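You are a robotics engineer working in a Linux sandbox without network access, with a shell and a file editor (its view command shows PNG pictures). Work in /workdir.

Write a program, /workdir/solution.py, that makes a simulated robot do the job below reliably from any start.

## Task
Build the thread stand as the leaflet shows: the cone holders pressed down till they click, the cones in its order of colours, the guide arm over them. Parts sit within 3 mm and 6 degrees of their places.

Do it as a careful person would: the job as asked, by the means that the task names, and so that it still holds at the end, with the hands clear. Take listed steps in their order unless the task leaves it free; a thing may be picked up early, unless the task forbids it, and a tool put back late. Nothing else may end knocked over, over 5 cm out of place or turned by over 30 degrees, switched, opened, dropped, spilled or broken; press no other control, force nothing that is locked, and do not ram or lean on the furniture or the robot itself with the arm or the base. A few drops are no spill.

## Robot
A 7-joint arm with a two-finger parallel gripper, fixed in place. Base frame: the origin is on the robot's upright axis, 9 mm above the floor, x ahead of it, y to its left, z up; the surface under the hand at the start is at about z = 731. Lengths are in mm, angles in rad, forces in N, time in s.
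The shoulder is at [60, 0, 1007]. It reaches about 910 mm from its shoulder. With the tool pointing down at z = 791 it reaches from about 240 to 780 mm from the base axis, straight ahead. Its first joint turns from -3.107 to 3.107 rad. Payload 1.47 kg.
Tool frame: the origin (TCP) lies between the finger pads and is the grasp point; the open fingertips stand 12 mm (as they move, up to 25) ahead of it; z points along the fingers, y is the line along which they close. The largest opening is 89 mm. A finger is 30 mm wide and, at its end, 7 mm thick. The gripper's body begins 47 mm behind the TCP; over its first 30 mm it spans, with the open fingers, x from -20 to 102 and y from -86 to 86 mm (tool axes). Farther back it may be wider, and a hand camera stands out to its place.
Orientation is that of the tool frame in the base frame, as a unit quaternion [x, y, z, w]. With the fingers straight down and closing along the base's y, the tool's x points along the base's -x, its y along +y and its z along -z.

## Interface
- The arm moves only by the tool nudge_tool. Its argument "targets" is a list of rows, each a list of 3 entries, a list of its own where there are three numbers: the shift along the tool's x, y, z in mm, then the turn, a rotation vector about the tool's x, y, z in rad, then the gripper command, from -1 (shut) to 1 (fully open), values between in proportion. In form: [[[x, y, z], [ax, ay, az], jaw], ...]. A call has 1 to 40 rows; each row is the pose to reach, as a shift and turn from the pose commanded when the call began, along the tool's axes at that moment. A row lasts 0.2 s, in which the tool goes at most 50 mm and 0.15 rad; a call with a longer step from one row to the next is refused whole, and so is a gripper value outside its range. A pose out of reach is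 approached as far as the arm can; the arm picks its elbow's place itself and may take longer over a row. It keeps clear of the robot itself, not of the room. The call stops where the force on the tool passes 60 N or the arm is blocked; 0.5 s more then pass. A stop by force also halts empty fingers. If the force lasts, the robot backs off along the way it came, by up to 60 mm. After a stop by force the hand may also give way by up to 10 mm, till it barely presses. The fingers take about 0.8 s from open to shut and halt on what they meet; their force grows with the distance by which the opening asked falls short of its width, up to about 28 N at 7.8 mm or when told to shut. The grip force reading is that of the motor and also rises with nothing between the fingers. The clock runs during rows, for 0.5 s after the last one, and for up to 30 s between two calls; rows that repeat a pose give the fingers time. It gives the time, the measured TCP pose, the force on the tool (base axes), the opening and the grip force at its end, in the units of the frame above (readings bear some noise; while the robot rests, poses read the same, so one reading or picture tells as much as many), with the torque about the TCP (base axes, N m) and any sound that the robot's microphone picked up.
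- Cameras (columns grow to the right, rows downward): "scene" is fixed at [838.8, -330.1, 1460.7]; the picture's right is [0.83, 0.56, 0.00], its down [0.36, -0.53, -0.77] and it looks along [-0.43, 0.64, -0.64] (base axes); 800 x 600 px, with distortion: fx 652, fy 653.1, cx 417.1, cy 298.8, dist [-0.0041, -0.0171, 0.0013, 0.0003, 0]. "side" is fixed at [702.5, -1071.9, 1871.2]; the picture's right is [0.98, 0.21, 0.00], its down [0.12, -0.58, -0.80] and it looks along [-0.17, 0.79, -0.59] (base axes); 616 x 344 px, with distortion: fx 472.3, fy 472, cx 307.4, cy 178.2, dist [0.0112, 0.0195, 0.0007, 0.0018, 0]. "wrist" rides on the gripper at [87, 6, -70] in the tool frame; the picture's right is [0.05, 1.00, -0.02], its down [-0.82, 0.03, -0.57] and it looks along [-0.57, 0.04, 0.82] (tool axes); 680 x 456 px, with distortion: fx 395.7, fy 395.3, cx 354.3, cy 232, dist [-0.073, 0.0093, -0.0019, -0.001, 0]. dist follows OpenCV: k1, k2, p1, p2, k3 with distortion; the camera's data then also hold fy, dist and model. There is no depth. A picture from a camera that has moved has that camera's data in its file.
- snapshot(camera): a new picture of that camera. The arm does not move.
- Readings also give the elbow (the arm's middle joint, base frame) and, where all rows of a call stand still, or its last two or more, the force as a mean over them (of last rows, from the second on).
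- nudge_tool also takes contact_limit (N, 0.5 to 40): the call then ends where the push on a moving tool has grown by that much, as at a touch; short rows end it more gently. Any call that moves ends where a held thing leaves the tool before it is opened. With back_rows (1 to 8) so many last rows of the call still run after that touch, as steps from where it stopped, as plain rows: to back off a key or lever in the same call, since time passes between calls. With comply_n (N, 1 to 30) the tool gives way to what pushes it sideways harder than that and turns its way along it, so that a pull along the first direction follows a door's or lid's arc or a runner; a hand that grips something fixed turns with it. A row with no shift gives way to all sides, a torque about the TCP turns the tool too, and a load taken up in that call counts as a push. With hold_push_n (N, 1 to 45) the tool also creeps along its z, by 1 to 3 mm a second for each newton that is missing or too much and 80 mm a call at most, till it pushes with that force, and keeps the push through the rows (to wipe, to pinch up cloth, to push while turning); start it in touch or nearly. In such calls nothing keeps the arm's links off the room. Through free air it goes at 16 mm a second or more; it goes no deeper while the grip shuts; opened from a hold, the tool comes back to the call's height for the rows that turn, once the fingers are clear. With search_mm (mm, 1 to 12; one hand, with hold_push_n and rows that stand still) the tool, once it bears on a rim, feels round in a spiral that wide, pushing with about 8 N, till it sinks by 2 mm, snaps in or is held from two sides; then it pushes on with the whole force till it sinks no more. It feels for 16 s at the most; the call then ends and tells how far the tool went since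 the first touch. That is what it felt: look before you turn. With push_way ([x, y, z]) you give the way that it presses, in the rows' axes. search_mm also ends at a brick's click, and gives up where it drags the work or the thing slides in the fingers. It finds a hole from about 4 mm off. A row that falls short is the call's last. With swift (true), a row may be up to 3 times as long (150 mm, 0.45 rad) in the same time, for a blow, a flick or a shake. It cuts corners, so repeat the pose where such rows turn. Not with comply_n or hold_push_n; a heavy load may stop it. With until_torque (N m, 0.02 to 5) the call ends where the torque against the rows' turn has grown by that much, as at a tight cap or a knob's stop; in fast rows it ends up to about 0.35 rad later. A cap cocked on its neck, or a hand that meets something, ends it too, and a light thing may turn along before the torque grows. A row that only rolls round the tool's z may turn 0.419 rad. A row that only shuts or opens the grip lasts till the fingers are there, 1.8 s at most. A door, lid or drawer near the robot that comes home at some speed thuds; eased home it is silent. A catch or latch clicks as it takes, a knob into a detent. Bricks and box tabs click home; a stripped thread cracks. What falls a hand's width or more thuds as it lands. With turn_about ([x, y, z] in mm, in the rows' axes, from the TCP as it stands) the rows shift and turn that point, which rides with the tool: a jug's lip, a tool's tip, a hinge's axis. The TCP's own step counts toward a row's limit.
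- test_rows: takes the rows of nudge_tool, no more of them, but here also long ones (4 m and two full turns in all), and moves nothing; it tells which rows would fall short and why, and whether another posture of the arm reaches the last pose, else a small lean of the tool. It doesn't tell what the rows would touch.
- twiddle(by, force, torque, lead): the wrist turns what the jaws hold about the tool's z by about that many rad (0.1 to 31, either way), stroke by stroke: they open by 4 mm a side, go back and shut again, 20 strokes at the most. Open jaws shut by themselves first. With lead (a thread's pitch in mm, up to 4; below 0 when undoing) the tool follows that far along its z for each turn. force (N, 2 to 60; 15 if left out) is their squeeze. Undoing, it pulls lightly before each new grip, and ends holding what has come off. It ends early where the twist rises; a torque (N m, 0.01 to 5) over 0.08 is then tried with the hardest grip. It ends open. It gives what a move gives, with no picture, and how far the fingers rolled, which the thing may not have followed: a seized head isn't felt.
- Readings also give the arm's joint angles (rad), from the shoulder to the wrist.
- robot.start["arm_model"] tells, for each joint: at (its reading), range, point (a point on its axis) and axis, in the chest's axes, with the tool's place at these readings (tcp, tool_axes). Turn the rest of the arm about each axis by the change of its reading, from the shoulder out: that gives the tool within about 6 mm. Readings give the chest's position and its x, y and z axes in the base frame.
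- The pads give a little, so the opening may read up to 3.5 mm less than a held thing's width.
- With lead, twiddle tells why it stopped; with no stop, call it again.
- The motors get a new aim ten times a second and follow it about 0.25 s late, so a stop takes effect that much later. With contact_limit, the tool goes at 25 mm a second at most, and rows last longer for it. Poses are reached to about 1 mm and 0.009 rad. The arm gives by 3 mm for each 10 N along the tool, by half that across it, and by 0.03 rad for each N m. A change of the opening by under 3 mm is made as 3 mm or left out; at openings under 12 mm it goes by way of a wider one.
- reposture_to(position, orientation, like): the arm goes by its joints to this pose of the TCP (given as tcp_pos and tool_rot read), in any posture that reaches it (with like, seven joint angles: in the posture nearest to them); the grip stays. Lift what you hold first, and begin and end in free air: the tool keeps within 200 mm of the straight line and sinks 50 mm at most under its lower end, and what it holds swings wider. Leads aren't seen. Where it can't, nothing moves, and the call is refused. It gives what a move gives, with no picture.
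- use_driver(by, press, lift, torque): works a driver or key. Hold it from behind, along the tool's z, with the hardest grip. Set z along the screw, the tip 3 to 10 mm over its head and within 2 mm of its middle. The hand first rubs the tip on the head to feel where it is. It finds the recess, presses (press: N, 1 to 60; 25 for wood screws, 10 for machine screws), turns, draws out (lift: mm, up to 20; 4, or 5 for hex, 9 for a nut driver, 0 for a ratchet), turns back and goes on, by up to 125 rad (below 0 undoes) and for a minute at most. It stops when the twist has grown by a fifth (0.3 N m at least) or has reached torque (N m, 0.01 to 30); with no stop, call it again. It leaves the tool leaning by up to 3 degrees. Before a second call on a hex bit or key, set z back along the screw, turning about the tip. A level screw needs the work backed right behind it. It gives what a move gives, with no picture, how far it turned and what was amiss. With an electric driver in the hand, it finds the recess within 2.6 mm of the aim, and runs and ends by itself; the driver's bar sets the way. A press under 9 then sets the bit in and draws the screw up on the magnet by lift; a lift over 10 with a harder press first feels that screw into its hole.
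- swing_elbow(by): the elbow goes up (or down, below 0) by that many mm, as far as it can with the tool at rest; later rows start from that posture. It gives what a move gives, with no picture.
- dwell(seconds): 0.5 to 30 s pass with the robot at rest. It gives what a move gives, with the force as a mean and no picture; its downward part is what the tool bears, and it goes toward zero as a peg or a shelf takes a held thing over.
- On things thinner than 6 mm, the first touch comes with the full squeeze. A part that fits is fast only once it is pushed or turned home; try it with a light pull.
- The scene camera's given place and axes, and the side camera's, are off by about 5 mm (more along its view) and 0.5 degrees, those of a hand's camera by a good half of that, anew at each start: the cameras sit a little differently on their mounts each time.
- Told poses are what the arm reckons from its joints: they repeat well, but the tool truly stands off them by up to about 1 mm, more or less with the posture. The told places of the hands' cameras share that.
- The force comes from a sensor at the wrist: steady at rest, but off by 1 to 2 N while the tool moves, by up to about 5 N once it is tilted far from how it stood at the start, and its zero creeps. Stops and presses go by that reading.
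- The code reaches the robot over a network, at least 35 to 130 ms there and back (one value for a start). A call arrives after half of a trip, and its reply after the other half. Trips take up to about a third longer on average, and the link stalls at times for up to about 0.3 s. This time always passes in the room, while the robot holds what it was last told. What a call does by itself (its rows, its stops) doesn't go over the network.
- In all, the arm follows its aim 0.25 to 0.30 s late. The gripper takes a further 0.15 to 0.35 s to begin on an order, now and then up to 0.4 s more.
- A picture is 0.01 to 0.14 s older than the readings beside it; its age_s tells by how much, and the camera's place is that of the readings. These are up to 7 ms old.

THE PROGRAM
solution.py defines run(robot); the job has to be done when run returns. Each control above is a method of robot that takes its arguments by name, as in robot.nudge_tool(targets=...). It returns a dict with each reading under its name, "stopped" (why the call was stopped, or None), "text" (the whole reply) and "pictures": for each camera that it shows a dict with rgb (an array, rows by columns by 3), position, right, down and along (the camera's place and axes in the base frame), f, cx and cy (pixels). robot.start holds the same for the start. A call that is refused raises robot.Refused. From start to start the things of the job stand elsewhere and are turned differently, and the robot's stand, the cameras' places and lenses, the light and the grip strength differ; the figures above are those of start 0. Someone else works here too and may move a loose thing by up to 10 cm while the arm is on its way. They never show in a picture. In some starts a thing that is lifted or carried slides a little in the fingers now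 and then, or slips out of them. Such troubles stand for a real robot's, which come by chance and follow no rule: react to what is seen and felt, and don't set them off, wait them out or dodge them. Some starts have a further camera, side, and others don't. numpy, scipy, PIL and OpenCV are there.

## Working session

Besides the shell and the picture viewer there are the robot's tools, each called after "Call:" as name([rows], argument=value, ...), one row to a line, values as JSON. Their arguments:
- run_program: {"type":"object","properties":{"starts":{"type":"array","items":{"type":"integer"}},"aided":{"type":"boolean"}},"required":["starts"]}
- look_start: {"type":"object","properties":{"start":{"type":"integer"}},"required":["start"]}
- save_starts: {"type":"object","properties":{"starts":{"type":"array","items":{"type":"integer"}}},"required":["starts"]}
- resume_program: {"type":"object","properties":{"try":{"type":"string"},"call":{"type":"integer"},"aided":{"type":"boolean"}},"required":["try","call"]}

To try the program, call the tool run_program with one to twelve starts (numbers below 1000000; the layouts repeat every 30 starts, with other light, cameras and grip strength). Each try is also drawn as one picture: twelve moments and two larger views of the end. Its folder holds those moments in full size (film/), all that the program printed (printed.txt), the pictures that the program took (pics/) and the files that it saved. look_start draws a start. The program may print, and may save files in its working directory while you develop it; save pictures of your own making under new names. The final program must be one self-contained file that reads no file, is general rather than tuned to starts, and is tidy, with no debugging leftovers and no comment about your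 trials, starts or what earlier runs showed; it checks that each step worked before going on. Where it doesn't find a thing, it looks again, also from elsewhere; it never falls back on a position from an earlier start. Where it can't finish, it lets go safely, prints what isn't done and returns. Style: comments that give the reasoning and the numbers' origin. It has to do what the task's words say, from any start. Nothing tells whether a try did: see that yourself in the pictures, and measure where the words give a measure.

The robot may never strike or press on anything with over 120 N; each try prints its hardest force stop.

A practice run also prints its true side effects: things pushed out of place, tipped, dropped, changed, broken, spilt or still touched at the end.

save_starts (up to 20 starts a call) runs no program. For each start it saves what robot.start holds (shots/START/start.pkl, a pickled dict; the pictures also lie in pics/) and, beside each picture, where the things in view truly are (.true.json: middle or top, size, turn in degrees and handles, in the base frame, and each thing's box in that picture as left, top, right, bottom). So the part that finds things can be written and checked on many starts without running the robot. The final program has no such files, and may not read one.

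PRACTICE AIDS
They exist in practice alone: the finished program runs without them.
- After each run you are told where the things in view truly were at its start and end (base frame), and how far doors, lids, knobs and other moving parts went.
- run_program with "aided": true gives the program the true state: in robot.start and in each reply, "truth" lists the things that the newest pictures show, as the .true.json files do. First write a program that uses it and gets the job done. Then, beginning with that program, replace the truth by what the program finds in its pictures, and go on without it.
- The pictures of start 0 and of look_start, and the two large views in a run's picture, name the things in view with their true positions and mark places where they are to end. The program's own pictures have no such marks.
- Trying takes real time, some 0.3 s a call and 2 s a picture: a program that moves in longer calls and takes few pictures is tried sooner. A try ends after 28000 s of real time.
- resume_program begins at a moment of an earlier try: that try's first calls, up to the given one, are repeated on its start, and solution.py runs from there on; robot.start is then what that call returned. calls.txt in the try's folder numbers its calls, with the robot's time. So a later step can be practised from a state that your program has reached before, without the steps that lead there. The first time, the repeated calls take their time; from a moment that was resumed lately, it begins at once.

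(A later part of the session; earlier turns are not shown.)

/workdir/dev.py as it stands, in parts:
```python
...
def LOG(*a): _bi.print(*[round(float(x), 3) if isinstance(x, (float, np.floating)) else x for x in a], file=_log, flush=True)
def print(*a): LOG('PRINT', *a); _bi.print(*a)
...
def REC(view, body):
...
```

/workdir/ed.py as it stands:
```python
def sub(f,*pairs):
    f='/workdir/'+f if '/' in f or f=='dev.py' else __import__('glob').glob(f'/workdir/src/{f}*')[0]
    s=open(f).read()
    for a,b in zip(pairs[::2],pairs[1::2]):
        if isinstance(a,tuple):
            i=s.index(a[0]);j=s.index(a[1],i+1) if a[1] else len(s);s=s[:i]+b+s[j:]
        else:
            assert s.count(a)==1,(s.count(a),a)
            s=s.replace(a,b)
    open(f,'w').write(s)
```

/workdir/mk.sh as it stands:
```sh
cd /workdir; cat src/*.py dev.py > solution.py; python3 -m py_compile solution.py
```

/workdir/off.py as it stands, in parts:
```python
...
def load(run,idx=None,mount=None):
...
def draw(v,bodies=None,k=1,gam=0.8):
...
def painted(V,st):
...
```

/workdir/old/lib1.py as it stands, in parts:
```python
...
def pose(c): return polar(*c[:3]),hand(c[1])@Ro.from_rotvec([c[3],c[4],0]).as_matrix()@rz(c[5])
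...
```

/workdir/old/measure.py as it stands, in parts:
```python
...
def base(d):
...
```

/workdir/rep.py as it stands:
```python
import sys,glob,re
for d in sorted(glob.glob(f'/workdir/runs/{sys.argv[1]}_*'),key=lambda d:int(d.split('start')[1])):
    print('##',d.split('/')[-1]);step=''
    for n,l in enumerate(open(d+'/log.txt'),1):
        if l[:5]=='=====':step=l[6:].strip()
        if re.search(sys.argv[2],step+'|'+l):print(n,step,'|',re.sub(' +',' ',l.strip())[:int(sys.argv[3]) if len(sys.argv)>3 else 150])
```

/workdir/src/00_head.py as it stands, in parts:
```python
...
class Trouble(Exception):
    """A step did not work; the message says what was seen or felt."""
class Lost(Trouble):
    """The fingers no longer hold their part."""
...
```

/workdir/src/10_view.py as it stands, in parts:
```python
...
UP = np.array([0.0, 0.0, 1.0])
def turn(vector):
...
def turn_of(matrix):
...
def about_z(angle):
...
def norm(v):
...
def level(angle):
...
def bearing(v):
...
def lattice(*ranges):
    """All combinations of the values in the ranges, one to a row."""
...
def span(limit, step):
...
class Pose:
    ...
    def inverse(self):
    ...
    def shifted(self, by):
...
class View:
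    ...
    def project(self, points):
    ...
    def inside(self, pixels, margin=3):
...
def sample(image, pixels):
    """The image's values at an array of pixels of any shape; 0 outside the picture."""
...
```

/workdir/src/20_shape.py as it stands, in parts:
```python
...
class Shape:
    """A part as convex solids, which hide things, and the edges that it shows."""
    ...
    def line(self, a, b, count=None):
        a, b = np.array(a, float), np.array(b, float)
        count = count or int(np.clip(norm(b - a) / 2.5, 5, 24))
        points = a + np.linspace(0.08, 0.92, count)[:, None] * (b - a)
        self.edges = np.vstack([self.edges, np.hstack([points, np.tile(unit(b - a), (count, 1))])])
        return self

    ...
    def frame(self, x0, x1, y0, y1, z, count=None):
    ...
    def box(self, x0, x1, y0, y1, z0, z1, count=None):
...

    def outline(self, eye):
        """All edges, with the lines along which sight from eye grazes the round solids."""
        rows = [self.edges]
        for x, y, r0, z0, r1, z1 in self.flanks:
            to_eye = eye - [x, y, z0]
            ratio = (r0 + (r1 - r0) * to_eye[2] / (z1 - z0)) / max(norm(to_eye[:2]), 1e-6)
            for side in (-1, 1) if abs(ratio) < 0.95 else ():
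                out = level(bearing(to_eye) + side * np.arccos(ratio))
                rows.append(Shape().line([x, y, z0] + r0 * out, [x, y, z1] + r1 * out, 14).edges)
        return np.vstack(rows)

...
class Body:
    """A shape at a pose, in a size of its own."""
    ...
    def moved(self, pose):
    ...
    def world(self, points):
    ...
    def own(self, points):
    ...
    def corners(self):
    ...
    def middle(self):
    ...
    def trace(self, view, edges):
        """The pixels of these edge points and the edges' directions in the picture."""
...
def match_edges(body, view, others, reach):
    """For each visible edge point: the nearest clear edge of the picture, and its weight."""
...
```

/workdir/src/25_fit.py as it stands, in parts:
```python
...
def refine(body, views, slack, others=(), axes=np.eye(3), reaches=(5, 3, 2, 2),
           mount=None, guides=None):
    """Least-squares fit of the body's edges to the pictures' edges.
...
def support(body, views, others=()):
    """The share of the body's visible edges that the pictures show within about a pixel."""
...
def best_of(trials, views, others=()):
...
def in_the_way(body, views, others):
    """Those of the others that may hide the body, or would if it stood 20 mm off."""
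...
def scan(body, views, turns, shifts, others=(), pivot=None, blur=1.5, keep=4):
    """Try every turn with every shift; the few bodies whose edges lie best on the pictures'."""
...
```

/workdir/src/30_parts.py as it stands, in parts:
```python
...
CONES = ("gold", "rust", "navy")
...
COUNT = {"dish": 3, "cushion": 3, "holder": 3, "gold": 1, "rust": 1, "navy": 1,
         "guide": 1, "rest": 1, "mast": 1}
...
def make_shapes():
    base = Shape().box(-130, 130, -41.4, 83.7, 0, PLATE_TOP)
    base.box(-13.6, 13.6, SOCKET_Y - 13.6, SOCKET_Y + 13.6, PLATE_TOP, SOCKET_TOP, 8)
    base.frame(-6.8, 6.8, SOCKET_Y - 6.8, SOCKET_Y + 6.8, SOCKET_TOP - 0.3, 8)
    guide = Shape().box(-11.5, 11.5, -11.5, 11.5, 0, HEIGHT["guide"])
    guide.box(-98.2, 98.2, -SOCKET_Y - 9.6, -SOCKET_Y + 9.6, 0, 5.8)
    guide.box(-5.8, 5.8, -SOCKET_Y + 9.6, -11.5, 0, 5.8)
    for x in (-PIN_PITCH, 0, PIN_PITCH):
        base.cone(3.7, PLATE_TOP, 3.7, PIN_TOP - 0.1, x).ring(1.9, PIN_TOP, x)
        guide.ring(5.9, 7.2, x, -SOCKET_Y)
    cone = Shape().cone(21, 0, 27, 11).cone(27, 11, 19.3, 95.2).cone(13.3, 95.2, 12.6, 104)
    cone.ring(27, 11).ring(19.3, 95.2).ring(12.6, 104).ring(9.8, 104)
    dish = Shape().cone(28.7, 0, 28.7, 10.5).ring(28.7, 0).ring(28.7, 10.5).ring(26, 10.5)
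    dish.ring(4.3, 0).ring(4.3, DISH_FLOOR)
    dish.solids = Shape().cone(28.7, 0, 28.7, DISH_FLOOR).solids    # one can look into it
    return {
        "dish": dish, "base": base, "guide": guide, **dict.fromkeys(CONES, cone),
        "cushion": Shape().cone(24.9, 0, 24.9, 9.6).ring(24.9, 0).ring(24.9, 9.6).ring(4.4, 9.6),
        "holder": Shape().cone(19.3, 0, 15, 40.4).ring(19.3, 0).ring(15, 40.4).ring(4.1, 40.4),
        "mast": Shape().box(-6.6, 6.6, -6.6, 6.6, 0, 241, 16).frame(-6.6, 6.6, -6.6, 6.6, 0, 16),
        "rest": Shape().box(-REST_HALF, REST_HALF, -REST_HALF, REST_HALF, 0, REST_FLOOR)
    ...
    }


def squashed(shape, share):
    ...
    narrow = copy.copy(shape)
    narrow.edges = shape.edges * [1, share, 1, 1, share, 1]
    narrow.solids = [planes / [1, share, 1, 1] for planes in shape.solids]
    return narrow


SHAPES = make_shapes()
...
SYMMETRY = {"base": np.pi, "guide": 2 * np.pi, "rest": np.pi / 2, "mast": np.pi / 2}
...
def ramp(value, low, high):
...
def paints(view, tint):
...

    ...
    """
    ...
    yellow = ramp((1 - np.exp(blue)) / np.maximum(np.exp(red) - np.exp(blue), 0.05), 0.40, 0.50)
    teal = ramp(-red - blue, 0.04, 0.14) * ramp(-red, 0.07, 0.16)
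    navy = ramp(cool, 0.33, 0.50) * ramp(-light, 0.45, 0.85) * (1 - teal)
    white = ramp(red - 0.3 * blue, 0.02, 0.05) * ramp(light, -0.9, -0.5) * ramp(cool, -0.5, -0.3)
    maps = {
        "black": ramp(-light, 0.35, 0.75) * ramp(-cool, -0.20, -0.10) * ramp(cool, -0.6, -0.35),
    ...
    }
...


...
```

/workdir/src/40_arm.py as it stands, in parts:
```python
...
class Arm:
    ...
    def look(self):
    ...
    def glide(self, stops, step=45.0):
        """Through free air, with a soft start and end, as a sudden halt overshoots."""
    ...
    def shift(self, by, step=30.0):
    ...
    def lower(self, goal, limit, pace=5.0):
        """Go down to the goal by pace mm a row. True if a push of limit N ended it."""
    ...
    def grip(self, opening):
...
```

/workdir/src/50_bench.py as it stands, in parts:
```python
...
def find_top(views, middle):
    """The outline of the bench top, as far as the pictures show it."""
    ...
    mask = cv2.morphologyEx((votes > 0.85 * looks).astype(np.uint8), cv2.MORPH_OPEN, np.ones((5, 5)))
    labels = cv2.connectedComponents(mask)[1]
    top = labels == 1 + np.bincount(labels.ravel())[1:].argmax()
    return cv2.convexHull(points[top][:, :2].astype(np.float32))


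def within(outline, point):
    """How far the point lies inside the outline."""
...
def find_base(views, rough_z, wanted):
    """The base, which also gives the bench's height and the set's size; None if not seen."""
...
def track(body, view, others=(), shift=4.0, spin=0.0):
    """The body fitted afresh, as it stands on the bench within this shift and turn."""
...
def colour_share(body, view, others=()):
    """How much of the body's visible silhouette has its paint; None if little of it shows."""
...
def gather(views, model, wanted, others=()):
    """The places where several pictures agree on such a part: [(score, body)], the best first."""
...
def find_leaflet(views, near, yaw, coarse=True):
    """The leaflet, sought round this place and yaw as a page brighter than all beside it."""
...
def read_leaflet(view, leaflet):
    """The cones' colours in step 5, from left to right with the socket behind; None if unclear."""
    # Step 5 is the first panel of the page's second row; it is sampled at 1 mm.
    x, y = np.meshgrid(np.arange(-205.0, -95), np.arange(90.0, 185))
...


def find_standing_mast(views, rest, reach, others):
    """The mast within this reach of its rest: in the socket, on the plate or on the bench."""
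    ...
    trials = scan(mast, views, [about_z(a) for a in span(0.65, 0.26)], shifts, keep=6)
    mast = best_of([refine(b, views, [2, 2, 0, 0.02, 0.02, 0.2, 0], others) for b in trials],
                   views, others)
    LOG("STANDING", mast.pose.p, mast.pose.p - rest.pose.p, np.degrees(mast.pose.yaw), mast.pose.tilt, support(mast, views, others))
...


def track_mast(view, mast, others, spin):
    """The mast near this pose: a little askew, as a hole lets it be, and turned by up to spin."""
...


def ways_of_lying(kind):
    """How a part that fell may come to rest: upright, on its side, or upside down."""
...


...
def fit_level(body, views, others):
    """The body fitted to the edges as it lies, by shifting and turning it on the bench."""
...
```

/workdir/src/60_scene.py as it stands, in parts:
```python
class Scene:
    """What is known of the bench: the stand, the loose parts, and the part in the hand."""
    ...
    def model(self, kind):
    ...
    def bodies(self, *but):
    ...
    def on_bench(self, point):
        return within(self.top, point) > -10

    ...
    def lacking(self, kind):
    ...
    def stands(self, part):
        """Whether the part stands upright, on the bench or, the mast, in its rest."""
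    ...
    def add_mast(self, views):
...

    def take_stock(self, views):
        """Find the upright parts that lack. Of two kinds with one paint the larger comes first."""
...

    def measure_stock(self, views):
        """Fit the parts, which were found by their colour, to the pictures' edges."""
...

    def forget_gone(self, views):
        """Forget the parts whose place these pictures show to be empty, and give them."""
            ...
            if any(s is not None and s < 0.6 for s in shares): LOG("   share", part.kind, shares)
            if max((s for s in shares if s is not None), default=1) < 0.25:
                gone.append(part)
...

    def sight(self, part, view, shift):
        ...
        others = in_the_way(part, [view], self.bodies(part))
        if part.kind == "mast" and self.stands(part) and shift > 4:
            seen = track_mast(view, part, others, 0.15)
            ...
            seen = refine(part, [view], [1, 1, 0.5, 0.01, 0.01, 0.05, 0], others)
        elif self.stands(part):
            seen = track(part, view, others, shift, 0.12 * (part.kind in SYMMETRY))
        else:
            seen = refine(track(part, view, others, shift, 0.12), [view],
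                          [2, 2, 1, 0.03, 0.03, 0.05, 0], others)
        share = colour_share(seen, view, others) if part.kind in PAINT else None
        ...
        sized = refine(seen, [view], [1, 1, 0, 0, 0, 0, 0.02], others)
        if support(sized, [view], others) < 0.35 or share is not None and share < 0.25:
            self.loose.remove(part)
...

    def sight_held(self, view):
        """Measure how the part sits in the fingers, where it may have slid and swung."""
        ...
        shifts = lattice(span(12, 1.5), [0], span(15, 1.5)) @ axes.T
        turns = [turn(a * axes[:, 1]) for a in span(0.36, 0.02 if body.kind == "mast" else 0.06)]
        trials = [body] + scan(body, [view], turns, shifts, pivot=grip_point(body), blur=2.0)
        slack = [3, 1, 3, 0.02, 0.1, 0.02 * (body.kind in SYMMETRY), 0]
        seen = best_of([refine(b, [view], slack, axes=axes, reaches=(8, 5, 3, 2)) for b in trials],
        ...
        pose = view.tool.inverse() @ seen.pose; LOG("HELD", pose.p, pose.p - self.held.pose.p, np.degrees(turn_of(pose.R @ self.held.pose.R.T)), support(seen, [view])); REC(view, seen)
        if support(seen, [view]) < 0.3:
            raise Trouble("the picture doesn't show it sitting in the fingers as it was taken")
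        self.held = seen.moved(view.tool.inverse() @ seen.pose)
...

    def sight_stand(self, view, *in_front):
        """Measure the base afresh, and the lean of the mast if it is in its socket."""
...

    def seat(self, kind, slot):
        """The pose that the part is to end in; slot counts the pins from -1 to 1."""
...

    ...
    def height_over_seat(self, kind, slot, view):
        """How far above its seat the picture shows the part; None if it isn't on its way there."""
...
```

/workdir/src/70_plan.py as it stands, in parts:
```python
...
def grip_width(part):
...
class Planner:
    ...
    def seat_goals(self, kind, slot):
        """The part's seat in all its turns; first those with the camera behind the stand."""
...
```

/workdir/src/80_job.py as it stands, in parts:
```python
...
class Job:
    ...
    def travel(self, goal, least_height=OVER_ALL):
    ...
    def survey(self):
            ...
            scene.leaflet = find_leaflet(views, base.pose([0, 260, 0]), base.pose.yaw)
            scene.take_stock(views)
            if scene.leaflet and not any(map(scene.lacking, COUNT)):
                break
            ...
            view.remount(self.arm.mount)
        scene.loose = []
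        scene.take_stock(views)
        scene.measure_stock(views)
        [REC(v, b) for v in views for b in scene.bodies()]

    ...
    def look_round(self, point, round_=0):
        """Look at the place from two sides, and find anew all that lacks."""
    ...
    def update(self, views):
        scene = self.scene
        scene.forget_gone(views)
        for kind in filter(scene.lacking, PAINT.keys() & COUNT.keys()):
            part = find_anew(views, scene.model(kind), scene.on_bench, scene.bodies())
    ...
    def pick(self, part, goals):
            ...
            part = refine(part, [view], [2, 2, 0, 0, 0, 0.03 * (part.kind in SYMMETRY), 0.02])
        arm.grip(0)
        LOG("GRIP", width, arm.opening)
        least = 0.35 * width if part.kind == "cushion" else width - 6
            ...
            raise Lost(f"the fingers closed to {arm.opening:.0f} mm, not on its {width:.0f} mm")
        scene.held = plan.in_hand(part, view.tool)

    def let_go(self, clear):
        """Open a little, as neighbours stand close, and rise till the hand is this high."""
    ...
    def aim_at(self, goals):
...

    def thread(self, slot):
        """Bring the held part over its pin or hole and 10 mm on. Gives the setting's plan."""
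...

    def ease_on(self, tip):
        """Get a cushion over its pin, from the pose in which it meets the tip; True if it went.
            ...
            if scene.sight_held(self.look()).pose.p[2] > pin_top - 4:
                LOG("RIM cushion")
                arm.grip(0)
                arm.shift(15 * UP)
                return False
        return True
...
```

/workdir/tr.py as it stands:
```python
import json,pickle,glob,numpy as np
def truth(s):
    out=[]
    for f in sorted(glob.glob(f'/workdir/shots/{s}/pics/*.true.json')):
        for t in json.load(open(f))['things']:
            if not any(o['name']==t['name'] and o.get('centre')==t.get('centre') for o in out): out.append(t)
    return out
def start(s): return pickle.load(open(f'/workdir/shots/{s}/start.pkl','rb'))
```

```bash
cd /workdir && grep -H MEASURE runs/01[47]*/log.txt | awk '{print $NF, $2, substr($1,6,11)}' | sort -n | head -8; python3 - <<'EOF'
from ed import sub
sub('20','int(np.clip(norm(b - a) / 2.5, 5, 24))','int(np.clip(norm(b - a) / 3, 6, 48))',
'''    def outline(self, eye):''','''    def joined(self, other, at):
        """This shape with the other standing at that point, less the edges round its foot."""
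        both = copy.copy(self)
        both.edges = np.vstack([self.edges, other.edges[other.edges[:, 2] > 5] + [*at, 0, 0, 0]])
        both.solids = self.solids + [planes + np.outer(planes[:, :3] @ at, [0, 0, 0, 1])
                                     for planes in other.solids]
        return both

    def outline(self, eye):''')
sub('30',"teal = ramp(-red - blue, 0.04, 0.14)","teal = ramp(-red - 2 * blue, 0.0, 0.12)",
"navy = ramp(cool, 0.33, 0.50)","navy = ramp(cool, 0.28, 0.45)",
"    white = ramp(red - 0.3 * blue, 0.02, 0.05) * ramp(light, -0.9, -0.5) * ramp(cool, -0.5, -0.3)\n",
'''    # White is less green than the bench; its lit side is lighter, its shaded side yellower.
    white = ramp(red + 0.12 * np.maximum(light, 0) - 0.3 * np.minimum(blue, 0), 0.025, 0.055)
    white *= ramp(light, -0.9, -0.5) * ramp(cool, -0.5, -0.3) * ramp(-cool, -0.14, -0.06)
''')
sub('50',("    labels = cv2.connectedComponents(mask)[1]","    return cv2.convexHull"),
'''    _, labels, stats, _ = cv2.connectedComponentsWithStats(mask)
    # The things on it may cut the top in pieces.
    areas = stats[1:, cv2.CC_STAT_AREA]
    top = np.isin(labels, 1 + np.flatnonzero(areas > 0.2 * areas.max()))
''',
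("    # Step 5 is the first panel","def find_standing_mast"),'''    # Step 5 is the first panel of the page's second row; these are its cones' middles, in mm.
    cones = np.array([[-178.0, 149, 0], [-155, 146, 0], [-132, 142, 0]])

    def colours(places, half):
        patch = lattice(span(half, half / 3), span(1.5 * half, half / 3), [0])
        pixels = view.project(leaflet.world(places[..., None, :] + patch))
        return np.median(sample(view.rgb, pixels), axis=-2)

    # Each of the inks is darker than the paper in one channel, which shows where they truly are.
    inks = colours(cones + lattice(span(9, 1.5), span(9, 1.5), [0])[:, None], 4)
    inks = inks[inks.min(axis=2).max(axis=1).argmin()] / np.maximum(colours(cones[1], 40), 1)
    navy = inks[:, 0].argmin()
    rust, gold = sorted({0, 1, 2} - {navy}, key=lambda i: inks[i, 1] / max(inks[i, 0], 0.01))
    warmth = inks[:, 0] - inks[:, 2]
    LOG("INKS", inks.ravel())
    if warmth[navy] > 0.06 or min(warmth[[rust, gold]]) < 0.12 or inks[gold, 1] < inks[rust, 1] + 0.07:
        return None
    return [{gold: "gold", rust: "rust", navy: "navy"}[i] for i in range(3)]


''',
'''    mast = best_of([refine(b, views, [2, 2, 0, 0.02, 0.02, 0.2, 0], others) for b in trials],
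                   views, others)''','''    mast = best_of([refine(b, views, [2, 2, 0, 0, 0, 0.2, 0], others) for b in trials], views, others)''',
("def track_mast(","def ways_of_lying"),'''def track_top(view, mast, others):
    """The mast in its socket, which lets it lean by a degree."""
    turns = [turn([a, b, 0]) for a, b in lattice(span(0.03, 0.005), span(0.03, 0.005))]
    others = in_the_way(mast, [view], others)
    trials = scan(mast, [view], turns, np.zeros((1, 3)), others, keep=8)
    return best_of([refine(b, [view], [0.5, 0.5, 0.5, 0.02, 0.02, 0.05, 0], others) for b in trials],
                   [view], others)


''')
sub('30','''"mast": Shape().box(-6.6, 6.6, -6.6, 6.6, 0, 241, 16).frame(-6.6, 6.6, -6.6, 6.6, 0, 16),''',
 '''"mast": Shape().box(-6.6, 6.6, -6.6, 6.6, 0, 241, 16),''')
sub('60',"return within(self.top, point) > -10","return within(self.top, point) > -40",
("    def take_stock(self, views):","    def forget_gone"),'''    def take_stock(self, views, calibrated):
        """Find the upright parts by their colour and, once the camera is calibrated, confirm them
        by their edges. Of two kinds with one paint the larger comes first."""
        self.loose = []
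        for kind in ("gold", "rust", "guide", "rest", "navy", "cushion", "dish", "holder"):
            for score, part in gather(views, self.model(kind), self.on_bench, self.bodies())[:8]:
                if not self.lacking(kind):
                    break
                if calibrated:
                    showing = [v for v in views if v.inside(v.project(part.middle()))]
                    others = in_the_way(part, showing, self.bodies())
                    part = fit_level(part, showing, others)
                    LOG("MEASURE", kind, part.middle(), score, support(part, showing, others))
                    score = (score + 2 * support(part, showing, others)) / 3
                if score > 0.47:
                    self.loose.append(part)
            self.add_mast(views if kind == "rest" else [])

''',
("        if part.kind == \"mast\" and self.stands(part) and shift > 4:","        else:\n            seen = refine(track"),
'''        if self.stands(part):
            seen = track(part, view, others, shift, 0.12 * (part.kind in SYMMETRY))
''',
"default=1) < 0.25:","default=1) < 0.2:","share is not None and share < 0.25:","share is not None and share < 0.2:",
'''        turns = [turn(a * axes[:, 1]) for a in span(0.36, 0.02 if body.kind == "mast" else 0.06)]
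''','''        # The mast mirrors what is behind its foot, so no swing shows; held at its top, it has none.
        swing = 0 if body.kind == "mast" and body.pose.tilt < 0.3 else 0.36
        turns = [turn(a * axes[:, 1]) for a in span(swing, 0.06)]
''',"slack = [3, 1, 3, 0.02, 0.1, 0.02 * (body.kind in SYMMETRY), 0]","slack = [3, 1, 3, 0.003 + swing / 20, swing / 4, 0.02 * (body.kind in SYMMETRY), 0]",
("    def sight_stand(","    def seat("),'''    def stand(self):
        """The base with what is on its pins, as one body."""
        shape = SHAPES["base"]
        for part in self.built[:12]:
            shape = shape.joined(part.shape, part.pose.p / part.scale)
        return Body("base", self.base.pose, self.base.scale, shape)

    def sight_stand(self, view, *in_front):
        """Measure the stand afresh, and the mast's lean in it. False if it isn't where it was."""
        others = [*in_front, *self.bodies(self.base, *self.built[:12])]
        stand = track(self.stand(), view, others, 4.5, 0.02)
        LOG("BASE", stand.pose.p - self.base.pose.p, np.degrees(stand.pose.yaw - self.base.pose.yaw), support(stand, [view], others)); REC(view, stand)
        if support(stand, [view], others) < 0.35:
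            return False
        self.base = self.base.moved(stand.pose)
        for mast in self.built[12:13]:
            seen = track_top(view, mast.moved(self.seat("mast", 0)), [*in_front, *self.bodies(mast)])
            LOG("MAST top", stand.own(seen.world([0, 0, 241])), support(seen, [view], in_front)); REC(view, seen)
            mast.pose = stand.pose.inverse() @ seen.pose
        return True

    def find_stand(self, views):
        """Find the stand again, should someone have moved it."""
        views = [v for v in views if v.inside(v.project(self.base.corners())).mean() > 0.5]
        if views and support(self.stand(), views) < 0.35:
            trials = scan(self.base, views, [about_z(a) for a in span(0.6, 0.05)],
                          lattice(span(110, 5), span(110, 5), [0]), blur=4.0, keep=2)
            trials = [fit_level(self.stand().moved(b.pose), views, ()) for b in trials]
            self.base = self.base.moved(best_of(trials + [self.stand()], views).pose)
            LOG("STAND MOVED", self.base.pose.p)

''')
sub('80',"            scene.take_stock(views)\n            if","            scene.take_stock(views, calibrated=False)\n            if",
"        scene.loose = []\n        scene.take_stock(views)\n        scene.measure_stock(views)\n","        scene.take_stock(views, calibrated=True)\n",
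"        scene = self.scene\n        scene.forget_gone(views)","        scene = self.scene\n        scene.find_stand(views)\n        scene.forget_gone(views)",
("    def thread(self, slot):","    def ease_on"),'''    def line_up(self, slot):
        """Hold the part over its pin or hole, and measure both in one picture."""
        arm, scene, kind = self.arm, self.scene, self.scene.held.kind
        for _ in range(4):
            tool, drop = self.aim_at(self.plan.seat_goals(kind, slot))
            self.travel(tool.shifted((scene.stroke(kind) + 22) * UP), 60)
            view = self.look()
            if not scene.sight_stand(view, scene.sight_held(view)):
                self.look_round(scene.base.pose.p)
                continue
            tool, drop = self.aim_at(self.plan.seat_goals(kind, slot))
            # If it has swung far, the hand has to lean differently and looks again from there.
            if norm(turn_of(tool.R @ arm.aim.R.T)) < 0.15:
                return tool, drop
        raise Trouble("it can't be lined up with the stand")

    def thread(self, slot):
        """Bring the held part 10 mm onto its pin or into its hole. Gives the setting's plan."""
        arm, kind = self.arm, self.scene.held.kind
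        stroke = self.scene.stroke(kind)
        # The chamfers take up 2 mm, so further tries go round the measured place at 2.5 mm.
        offsets = [0 * UP] + [2.5 * level(a * np.pi / 3) for a in (0, 3, 1, 4, 2, 5)]
        if kind == "mast":
            offsets += [x * level(0) for x in (5, -5, 8, -8)]    # the way in which it could swing
        for offset in offsets:
            tool, drop = self.line_up(slot)
            tool = tool.shifted(about_z(bearing(np.cross(UP, tool.R[:, 1]))) @ offset)
            arm.glide([tool.shifted((stroke + 12) * UP), tool.shifted((stroke + 5) * UP)])
            if kind == "cushion":
                if self.ease_on(tool.shifted(stroke * UP)):
                    return tool, drop
            else:
                # A chamfer needs up to 10 N to push the arm aside.
                arm.lower(tool.shifted((stroke - 10) * UP), 10, 1.5)
                if arm.tool.p[2] < tool.p[2] + stroke - 5:
                    return tool, drop
            LOG("RIM", arm.tool.p[2] - tool.p[2] - stroke, offset)
            arm.shift(15 * UP)
        raise Trouble("it bears on something instead of sliding on")

''','''                LOG("RIM cushion")
                arm.grip(0)
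                arm.shift(15 * UP)
''','''                arm.grip(0)
''')
EOF
python3 rep.py 017 'cushion.*\|(.*ease_on|HELD|GRIP|PLACED)' 120 | sed -n '/start50/,$p' | head -30; python3 rep.py 017 'guide 0\|(.*lower<|OVER|PLACED|MAST)' 120 | sed -n '/start18/,/start39/p'
```

```text
0.358 holder 017_start50
0.573 dish 014_start10
0.578 rest 014_start23
0.585 gold 014_start9/
0.591 dish 014_start10
0.601 dish 014_start9/
0.606 dish 014_start23
0.613 dish 014_start10
## 017_start50
161 cushion -1 | GRIP 48.806 30.4
165 cushion -1 | HELD [-0.19 -0.02 25.95] [ 0.38 -0.02 1.62] [ 0.41 0.26 -0. ] 0.743
168 cushion -1 | 144.9 lower<ease_on<thread<insert<mo [383.7 394.6 865.2] F [ 0. -0.2 -0.2] op 30.4 22.5 q3 -0.3
169 cushion -1 | 147.1 lower<ease_on<thread<insert<mo [383.5 394.4 859.4] F [-0.1 -0.2 0. ] op 43.5 0.1 q3 -0.3
170 cushion -1 | 148.7 lower<ease_on<thread<insert<mo [383.8 394.5 854.9] F [-0.2 -0.1 0. ] op 43.5 0.0 q3 -0.3
171 cushion -1 | 150.5 lower<ease_on<thread<insert<mo [383.2 394.4 848.8] F [0.3 0. 0. ] op 43.5 0.1 q3 -0.3
172 cushion -1 | VIEW 26 ease_on<thread<insert<mount
173 cushion -1 | HELD [ 0.88 0.04 22.47] [ 1.07 0.07 -3.48] [-0.14 4.53 -0. ] 0.219
179 cushion -1 | PLACED cushion [ 0.32 0.25 -0.92] 0.342 0.901 0.968
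192 cushion 0 | GRIP 48.806 29.9
196 cushion 0 | HELD [ 0.38 -0.15 25.31] [ 0.39 -0.15 0.83] [-0.09 -0.07 -0. ] 0.862
199 cushion 0 | 177.3 lower<ease_on<thread<insert<mo [458.9 357.6 864.6] F [0.4 0.1 0.1] op 29.9 24.2 q3 -0.4
200 cushion 0 | 179.6 lower<ease_on<thread<insert<mo [459.1 357.6 858.9] F [ 0.9 0.2 -0.1] op 44.1 0.1 q3 -0.4
201 cushion 0 | 181.2 lower<ease_on<thread<insert<mo [459.2 357.7 853.9] F [0.4 0. 0. ] op 44.1 0.0 q3 -0.4
202 cushion 0 | 183.0 lower<ease_on<thread<insert<mo [459.1 358. 847.6] F [0.6 0. 0. ] op 44.1 0.1 q3 -0.4
203 cushion 0 | VIEW 31 ease_on<thread<insert<mount
204 cushion 0 | HELD [-11.16 -0.35 25.05] [-11.54 -0.2 -0.26] [-0.03 15.95 -0.01] 0.275
210 cushion 0 | PLACED cushion [ 0.2 -0.08 -1.12] 0.309 0.913 0.961
223 cushion 1 | GRIP 48.806 29.9
227 cushion 1 | HELD [ 1.17 -0.18 24.38] [ 0.86 -0.18 0.23] [-0.06 0.32 0. ] 0.842
230 cushion 1 | 211.8 lower<ease_on<thread<insert<mo [534.2 321. 863.8] F [ 0.7 -0.2 -0.2] op 29.6 25.1 q3 -0.4
231 cushion 1 | 214.1 lower<ease_on<thread<insert<mo [534.5 321.1 857.9] F [ 0.9 -0.1 0.3] op 43.5 0.0 q3 -0.4
232 cushion 1 | 215.7 lower<ease_on<thread<insert<mo [534.6 321.1 853. ] F [ 0.6 -0.3 -0.4] op 43.5 0.1 q3 -0.4
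233 cushion 1 | 217.5 lower<ease_on<thread<insert<mo [534.8 320.3 846.8] F [ 0.8 -0.3 0.1] op 43.5 0.1 q3 -0.4
234 cushion 1 | VIEW 36 ease_on<thread<insert<mount
235 cushion 1 | HELD [ 4.69 -0.49 19.73] [ 3.52 -0.31 -4.66] [-0.19 19.92 -0.04] 0.267
241 cushion 1 | PLACED cushion [ 0.25 0.03 -1.22] 0.363 0.909 0.958
## 017_start18
579 guide 0 | 586.2 lower<pick<mount [230.9 635.2 770.2] F [-0.4 0.2 0.2] op 39.5 0.0 q3 0.1
589 guide 0 | MAST top [ -0.73 59.73 252.96] 0.637
591 guide 0 | 601.7 lower<thread<insert<mount [ 450.1 421.6 1004.1] F [-0.1 0.1 -0.3] op 22.4 28.2 q3 -0.4
592 guide 0 | 602.7 lower<insert<mount [450.1 421.8 998.9] F [ 0.2 0.1 -0.3] op 22.4 28.0 q3 -0.4
593 guide 0 | 606.4 lower<insert<mount [450.8 421.7 991.5] F [ 0. -0.3 0.6] op 22.4 27.6 q3 -0.4 stopped in row 15: the force on the t
594 guide 0 | OVER SEAT [ 0.7 -0.17 1.04] 0
598 guide 0 | PLACED guide [-1.81 -3.64 0.18] 2.819 0.922 0.461
## 017_start25
574 guide 0 | 618.7 lower<pick<mount [289.1 640.7 767.8] F [-0.2 0.2 0.3] op 40.5 0.0 q3 0.2
584 guide 0 | MAST top [ -0.55 58.88 253.07] 0.734
586 guide 0 | 632.8 lower<thread<insert<mount [ 525.2 328. 1021.5] F [-0.2 0.1 1. ] op 23.1 28.2 q3 -0.0 stopped in row 11: the force 
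594 guide 0 | MAST top [ -0.18 58.92 253.02] 0.706
596 guide 0 | 641.2 lower<thread<insert<mount [ 524. 327.7 1013.1] F [0.1 0.4 0. ] op 23.1 27.8 q3 -0.0
597 guide 0 | 642.2 lower<insert<mount [ 524. 327.6 1007.1] F [ 0.1 0.1 -0.5] op 23.1 27.8 q3 -0.0
598 guide 0 | 645.8 lower<insert<mount [524.3 328.7 996.5] F [-0.5 0.3 9.2] op 23.1 28.0 q3 -0.0
600 guide 0 | OVER SEAT [ 0.37 1.27 -2.29] 0
604 guide 0 | PLACED guide [-2.68 0.27 -0.5 ] 3.13 0.821 0.528
## 017_start39
```

```bash
cd /workdir && sed 's/  */ /g' runs/012_start1/log.txt | cut -c1-200 | head -20; ls runs/012_start1; grep -n "OVER SEAT" runs/017_start25/log.txt | tail -1; awk '$2>645 && $2<648' runs/017_start25/calls.txt; grep CALIB runs/017_start25/log.txt
```

```text
[('square mast', [439.0, 384.0, 870.0], 0, 132.0), ('thread guide arm', [419.0, 364.0, 981.0], 1, -48.0), ('thread stand base', [410.0, 358.0, 780.0], 0, -48.0)]
press 541.7 [440.3, 383.9, 1001.3] [0.0, 0.0, 7.6] 23.5 25.5 None
press 544.0 [440.4, 384.2, 1001.4] [0.0, -0.2, 15.4] 23.5 25.3 None
press 546.2 [441.1, 384.7, 1001.5] [-1.0, -0.6, 22.0] 23.5 25.0 None
press 548.4 [441.6, 385.5, 1001.4] [-1.3, -1.9, 30.0] 23.5 25.2 None
[('square mast', [440.0, 386.0, 869.0], 1, 132.0), ('thread guide arm', [420.0, 367.0, 981.0], 1, -48.0), ('thread stand base', [410.0, 358.0, 780.0], 0, -48.0)]
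up 550.8 [439.3, 383.1, 1001.4] [0.3, 0.5, 1.1] 23.5 25.2 None
[('square mast', [439.0, 384.0, 870.0], 0, 132.0), ('thread guide arm', [418.0, 364.0, 982.0], 0, -48.0), ('thread stand base', [410.0, 358.0, 780.0], 0, -48.0)]
open 552.5 [439.3, 383.1, 1001.4] [0.4, 0.3, 0.3] 40.1 0.1 None
[('square mast', [437.0, 383.0, 870.0], 1, 132.0), ('thread guide arm', [413.0, 361.0, 980.0], 3, -48.0), ('thread stand base', [410.0, 358.0, 780.0], 0, -48.0)]
close 557.0 [439.3, 383.1, 1001.5] [0.1, 0.4, 0.5] 24.1 25.0 None
[('square mast', [439.0, 385.0, 870.0], 0, 132.0), ('thread guide arm', [417.0, 365.0, 981.0], 2, -48.0), ('thread stand base', [410.0, 358.0, 780.0], 0, -48.0)]
back 558.4 [441.0, 384.2, 1001.5] [-0.7, -0.5, 0.8] 24.1 24.6 None
back 559.6 [443.3, 386.0, 1001.5] [-1.5, -1.1, 1.2] 23.5 25.4 None
back 560.9 [444.5, 387.4, 1001.7] [-3.9, -3.3, 1.8] 23.5 25.1 None
back 562.1 [446.0, 388.7, 1001.5] [-6.7, -6.1, 2.5] 23.5 25.5 None
[('square mast', [442.0, 387.0, 870.0], 2, 132.0), ('thread guide arm', [423.0, 370.0, 982.0], 0, -48.0), ('thread stand base', [410.0, 358.0, 780.0], 0, -48.0)]
fwd 564.5 [439.4, 382.5, 1001.6] [0.0, 0.4, 0.2] 23.5 25.2 None
[('square mast', [439.0, 384.0, 870.0], 0, 132.0), ('thread guide arm', [417.0, 364.0, 981.0], 1, -48.0), ('thread stand base', [410.0, 358.0, 780.0], 0, -48.0)]
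open 566.4 [439.3, 382.6, 1001.6] [0.2, 0.2, 0.3] 40.1 0.0 None
calls.txt
film
film.png
log.txt
pics
printed.txt
solution.py
views.pkl
600:OVER SEAT [ 0.37  1.27 -2.29] 0
309 645.8 s nudge_tool
310 647.8 s nudge_tool
CALIB [462.98 331.42 734.98] 0.997 [0.86 0.84 0.84 0.75] [1.7  0.05 5.62 0.   0.   0.01]
```

```bash
cd /workdir && sed 's/  */ /g' runs/012_start1/log.txt | cut -c1-200 | sed -n '21,30p'; python3 - <<'EOF'
from ed import sub
sub('60','''        if support(seen, [view]) < 0.3:
''','''        share = colour_share(seen, view) if body.kind == "cushion" else None
        if support(seen, [view]) < 0.4 or share is not None and share < 0.4:
''')
sub('30',"    narrow.solids = [planes / [1, share, 1, 1] for planes in shape.solids]\n","    narrow.solids = [planes / [1, share, 1, 1] for planes in shape.solids]\n    narrow.corners = [corners * [1, share, 1] for corners in shape.corners]\n")
sub('80',('''        arm.grip(0)
        LOG("GRIP"''','''        scene.held = plan.in_hand'''),'''        self.shut_on(part)
''',"    def let_go(self, clear):",'''    def shut_on(self, part):
        arm, width = self.arm, grip_width(part)
        arm.grip(0)
        LOG("GRIP", width, arm.opening, arm.reply["grasp_force"])
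        # The pads give by 3.5 mm, and the foam by up to half its width.
        if not (0.35 * width if part.kind == "cushion" else width - 6) < arm.opening < width + 6:
            raise Lost(f"the fingers closed to {arm.opening:.0f} mm, not on its {width:.0f} mm")

    def let_go(self, clear):''',
"                arm.grip(0)\n                return False","                self.shut_on(scene.held)\n                return False")
EOF
cat > t4.py <<'EOF'
from off import *
import os,off
runs=[os.path.basename(os.path.dirname(f)) for f in sorted(glob.glob('runs/01[47]*/views.pkl'))]
L=[];off.LOG=lambda *a:L.append(a)
for run in runs:
    st=int(run.split('start')[1])%30;L.clear()
    V=painted(load(run,range(11)),st);c=start(st)['pictures']['scene'];middle=c['position']+c['along']*(740-c['position'][2])/c['along'][2]
    top=find_top(V[:5],middle);B=V[0].bodies
    base=B[0] if B else find_base(V[:5],740,lambda p:within(top,p)>0)
    sc=Scene(top,base);sc.leaflet=B[1] if B else find_leaflet(V[:5], base.pose([0, 260, 0]), base.pose.yaw)
    sc.take_stock(V[:5],bool(B))
    T=np.array([t['centre'] for t in truth(st)+truth(st+30 if st<10 else st)])
    print(run,[k for k in COUNT if sc.lacking(k)],'worst',round(max(norm(T-b.middle()).min() for b in sc.loose if b.kind!='rest'),1),[(round(a[3],2),round(a[4],2).item()) for a in L if a[:2]==('MEASURE','holder')], B and [read_leaflet(v,v.bodies[0]) for v in V[9:11]]==[list(CONES)]*2,(100*L[-1][1]).astype(int) if B else '')
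for run,i in (('017_start18',51),('017_start25',48),('017_start25',51)):
    V=load(run,[0,i]);v=V[1];sc=Scene(None,V[0].bodies[0]);sc.base.pose=v.bodies[1].pose
    for k,s in [(k,s) for k in ('dish','cushion','holder') for s in (-1,0,1)][:8]: sc.built.append(Body(k,sc.base.pose.inverse()@sc.seat(k,s),sc.base.scale))
    t=time.time();sc.sight_stand(v,v.bodies[0]);print(L[-1],sc.seat('holder',1).p,time.time()-t)
EOF
python3 t4.py 2>&1 | sed 's/  */ /g' | tail -20
```

```text
[('square mast', [437.0, 383.0, 870.0], 1, 132.0), ('thread guide arm', [414.0, 361.0, 980.0], 3, -48.0), ('thread stand base', [410.0, 358.0, 780.0], 0, -48.0)]
[('square mast', [437.0, 383.0, 870.0], 1, 132.0), ('thread guide arm', [414.0, 361.0, 980.0], 3, -48.0), ('thread stand base', [410.0, 358.0, 780.0], 0, -48.0)]
real 149.3 cpu 0.854
014_start10 [] worst 5.4 [(0.89, 0.72), (0.85, 0.81), (0.75, 0.75)] True [81 60 31 71 37 27 28 31 38]
014_start20 [] worst 3.1 [(1.0, 0.85), (0.97, 0.85), (0.95, 0.83)] True [75 56 22 65 33 20 22 27 38]
014_start23 [] worst 3.7 [(0.98, 0.76), (0.93, 0.74), (0.93, 0.79)] True [67 45 7 52 24 11 15 18 24]
014_start9 [] worst 4.7 [(0.98, 0.7), (0.95, 0.73), (0.92, 0.8)] True [68 52 22 56 30 17 21 23 29]
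017_start11 [] worst 1.8 [(0.91, 0.81), (0.84, 0.76), (0.84, 0.77)] True [65 44 14 50 24 14 18 18 24]
017_start18 [] worst 1.8 [(0.96, 0.8), (0.96, 0.85), (0.91, 0.89)] True [78 56 30 64 32 27 23 28 38]
017_start25 [] worst 2.2 [(0.96, 0.83), (0.95, 0.83), (0.94, 0.83)] True [74 51 19 63 30 19 21 24 32]
017_start39 [] worst 1.4 [(1.0, 0.81), (0.96, 0.87), (0.92, 0.87)] True [80 62 33 68 37 28 28 31 40]
017_start50 [] worst 1.6 [(0.95, 0.84), (0.94, 0.84), (0.93, 0.87)] True [63 43 15 50 25 15 16 18 24]
017_start6 ['mast'] worst 154.4 [] [] 
('BASE', array([-1.92, -2.39, 0. ]), np.float64(0.019292246614623157), np.float64(0.6667411125323148)) [474.8 323.12 763.63] 0.07757163047790527
('BASE', array([ 4.79, -0.44, 0. ]), np.float64(0.09758951929754912), np.float64(0.6328184265862156)) [458.31 246.41 762.2 ] 0.06239652633666992
('BASE', array([-0.06, -0.01, 0. ]), np.float64(0.021194943618514563), np.float64(0.8276742746729163)) [455.74 246.68 762.2 ] 0.053684234619140625
```

```bash
cd /workdir && cat > t4.py <<'EOF'
from off import *
import off
run='017_start6';st=6
V=painted(load(run,range(5)),st);c=start(st)['pictures']['scene'];middle=c['position']+c['along']*(740-c['position'][2])/c['along'][2]
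top=find_top(V[:5],middle);base=find_base(V[:5],740,lambda p:within(top,p)>0)
sc=Scene(top,base);sc.leaflet=find_leaflet(V[:5], base.pose([0, 260, 0]), base.pose.yaw)
sc.take_stock(V[:5],False);print(base.pose.p,base.scale,[(b.kind,b.middle().round()) for b in sc.loose])
V=load('017_start25',[0,48]);v=V[1];sc=Scene(None,V[0].bodies[0]);sc.base.pose=v.bodies[1].pose
for k,s in [(k,s) for k in ('dish','cushion','holder') for s in (-1,0,1)][:8]: sc.built.append(Body(k,sc.base.pose.inverse()@sc.seat(k,s),sc.base.scale))
sc.sight_stand(v,v.bodies[0])
im=draw(v,[],2);b=sc.stand();e,seen,_,w=match_edges(b,v,[v.bodies[0]],2.5)
for q,s in zip((b.trace(v,e)[0]+.5)*2-.5,w*np.exp(-.5*norm(b.trace(v,e)[0]-seen)**2)): cv2.circle(im,tuple(int(x) for x in q),2,(0,int(255*s),int(255*(1-s))),-1)
cv2.imwrite('v/a.png',im[200:,300:1100])
EOF
python3 t4.py 2>&1 | sed 's/  */ /g' | tail -20
```

```text
STANDING [ 489.44 -157.5 757.1 ] [-27.58 -14. 7.94] 1.773 0.0 0.437
STANDING [ 489.44 -157.5 757.1 ] [-27.58 -14. 7.94] 1.773 0.0 0.437
[457.37 67.88 749.16] 1.044815146367897 [('gold', array([362., -57., 803.])), ('rust', array([ 392., -194., 803.])), ('guide', array([545., 413., 765.])), ('rest', array([ 517., -144., 767.])), ('navy', array([ 388., -270., 803.])), ('cushion', array([255., 428., 754.])), ('cushion', array([286., 192., 754.])), ('cushion', array([455., 402., 754.])), ('dish', array([355., 302., 755.])), ('dish', array([348., 503., 755.])), ('dish', array([594., 197., 755.])), ('holder', array([ 640., -161., 770.])), ('holder', array([586., 22., 770.])), ('holder', array([228., 16., 770.]))]
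BASE [ 4.79 -0.44 0. ] 0.098 0.633
```

View /workdir/v/a.png

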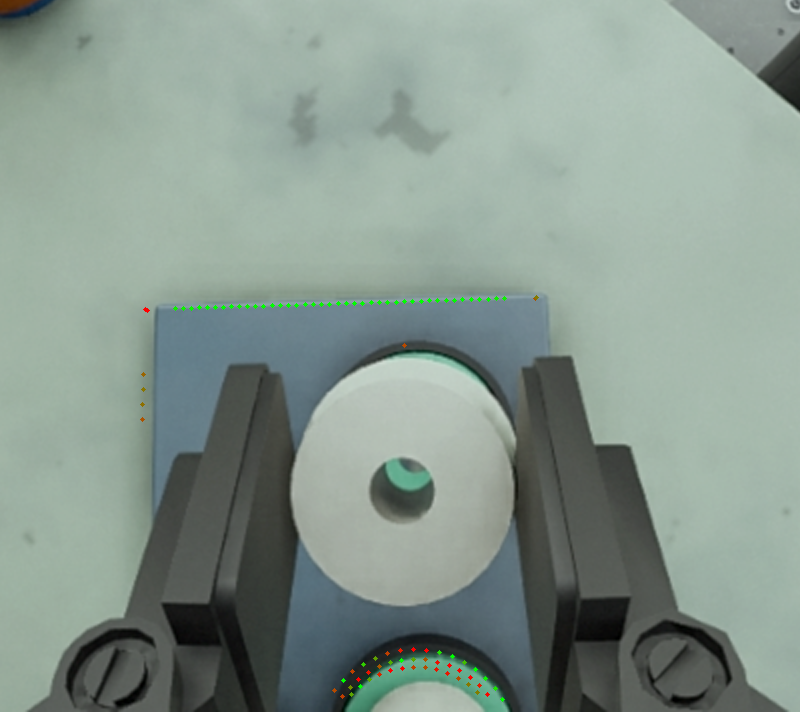

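```bash
cd /workdir && python3 - <<'EOF'
from ed import sub
sub('20',"points = a + np.linspace(0.08, 0.92, count)[:, None] * (b - a)","points = a + (np.arange(count)[:, None] + 0.5) / count * (b - a)",
"int(np.clip(norm(b - a) / 3, 6, 48))","int(np.clip(norm(b - a) / 4, 8, 64))")
sub('50',"def find_standing_mast(views, rest, reach, others):","def find_standing_mast(views, rest, reach, others, least):","> 0.45 else None","> least else None",
('''    slack = [4, 4, 0, 0, 0, 0.05 *''',"def colour_share"),'''    slack = [2, 2, 0, 0, 0, 0.02 * (body.kind in SYMMETRY or spin > 0), 0]
    trials = [refine(b, [view], slack, others) for b in (body, *trials)]
    # A shadow's edge may fit as well as the part's; of like fits the nearer is the likelier.
    return max(trials, key=lambda b: support(b, [view], others)
               - 0.08 * norm(b.middle() - body.middle()) / shift)


''')
sub('60',"    def add_mast(self, views):","    def add_mast(self, views, least=0.45):",
"                self.loose += filter(None, [find_standing_mast(views, rest, reach, self.bodies())])","                mast = find_standing_mast(views, rest, reach, self.bodies(), least)\n                self.loose += [mast] if mast else []",
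'''            self.add_mast(views if kind == "rest" else [])\n''','''            if kind == "rest":\n                self.add_mast(views, 0.45 if calibrated else 0.3)\n''',
"> -40","> -25")
sub('80',"            height = scene.height_over_seat(kind, slot, self.look())\n","            view = self.look()\n            scene.sight_stand(view, Body(kind, scene.seat(kind, slot), scene.base.scale))\n            height = scene.height_over_seat(kind, slot, view)\n")
EOF
python3 t4.py 2>&1 | sed 's/  */ /g' | tail -1; sh mk.sh
```

```text
BASE [ 0.35 -1.26 0. ] 0.783 0.585
```

View /workdir/v/a.png

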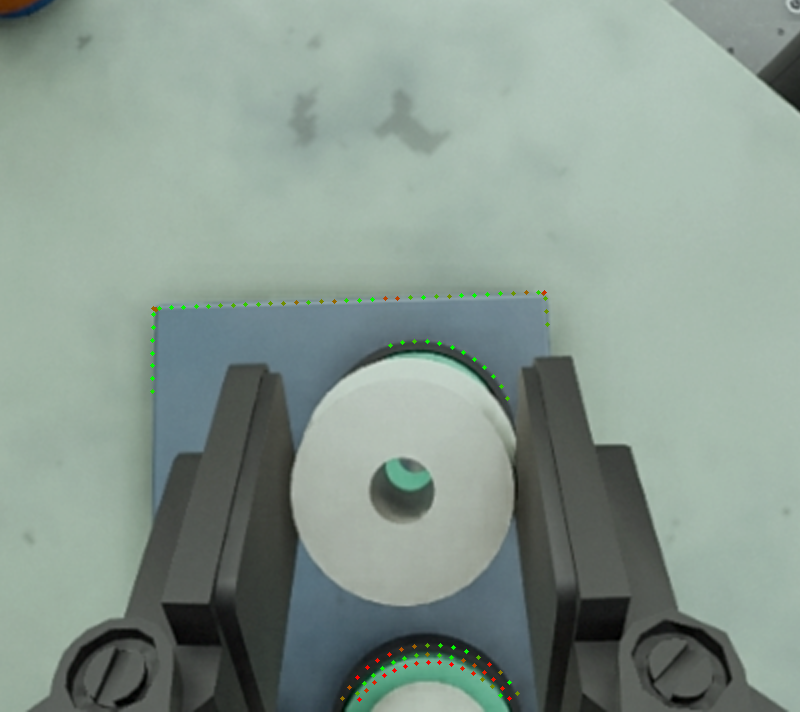

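```bash
cd /workdir && python3 - <<'EOF'
from ed import sub
sub('20',"at that point, less the edges round its foot.","at that point.","other.edges[other.edges[:, 2] > 5] +","other.edges +")
EOF
python3 t4.py 2>&1 | sed 's/  */ /g' | tail -1; sh mk.sh
```

```text
BASE [ 1.87 -1.68 0. ] 0.04 0.657
```

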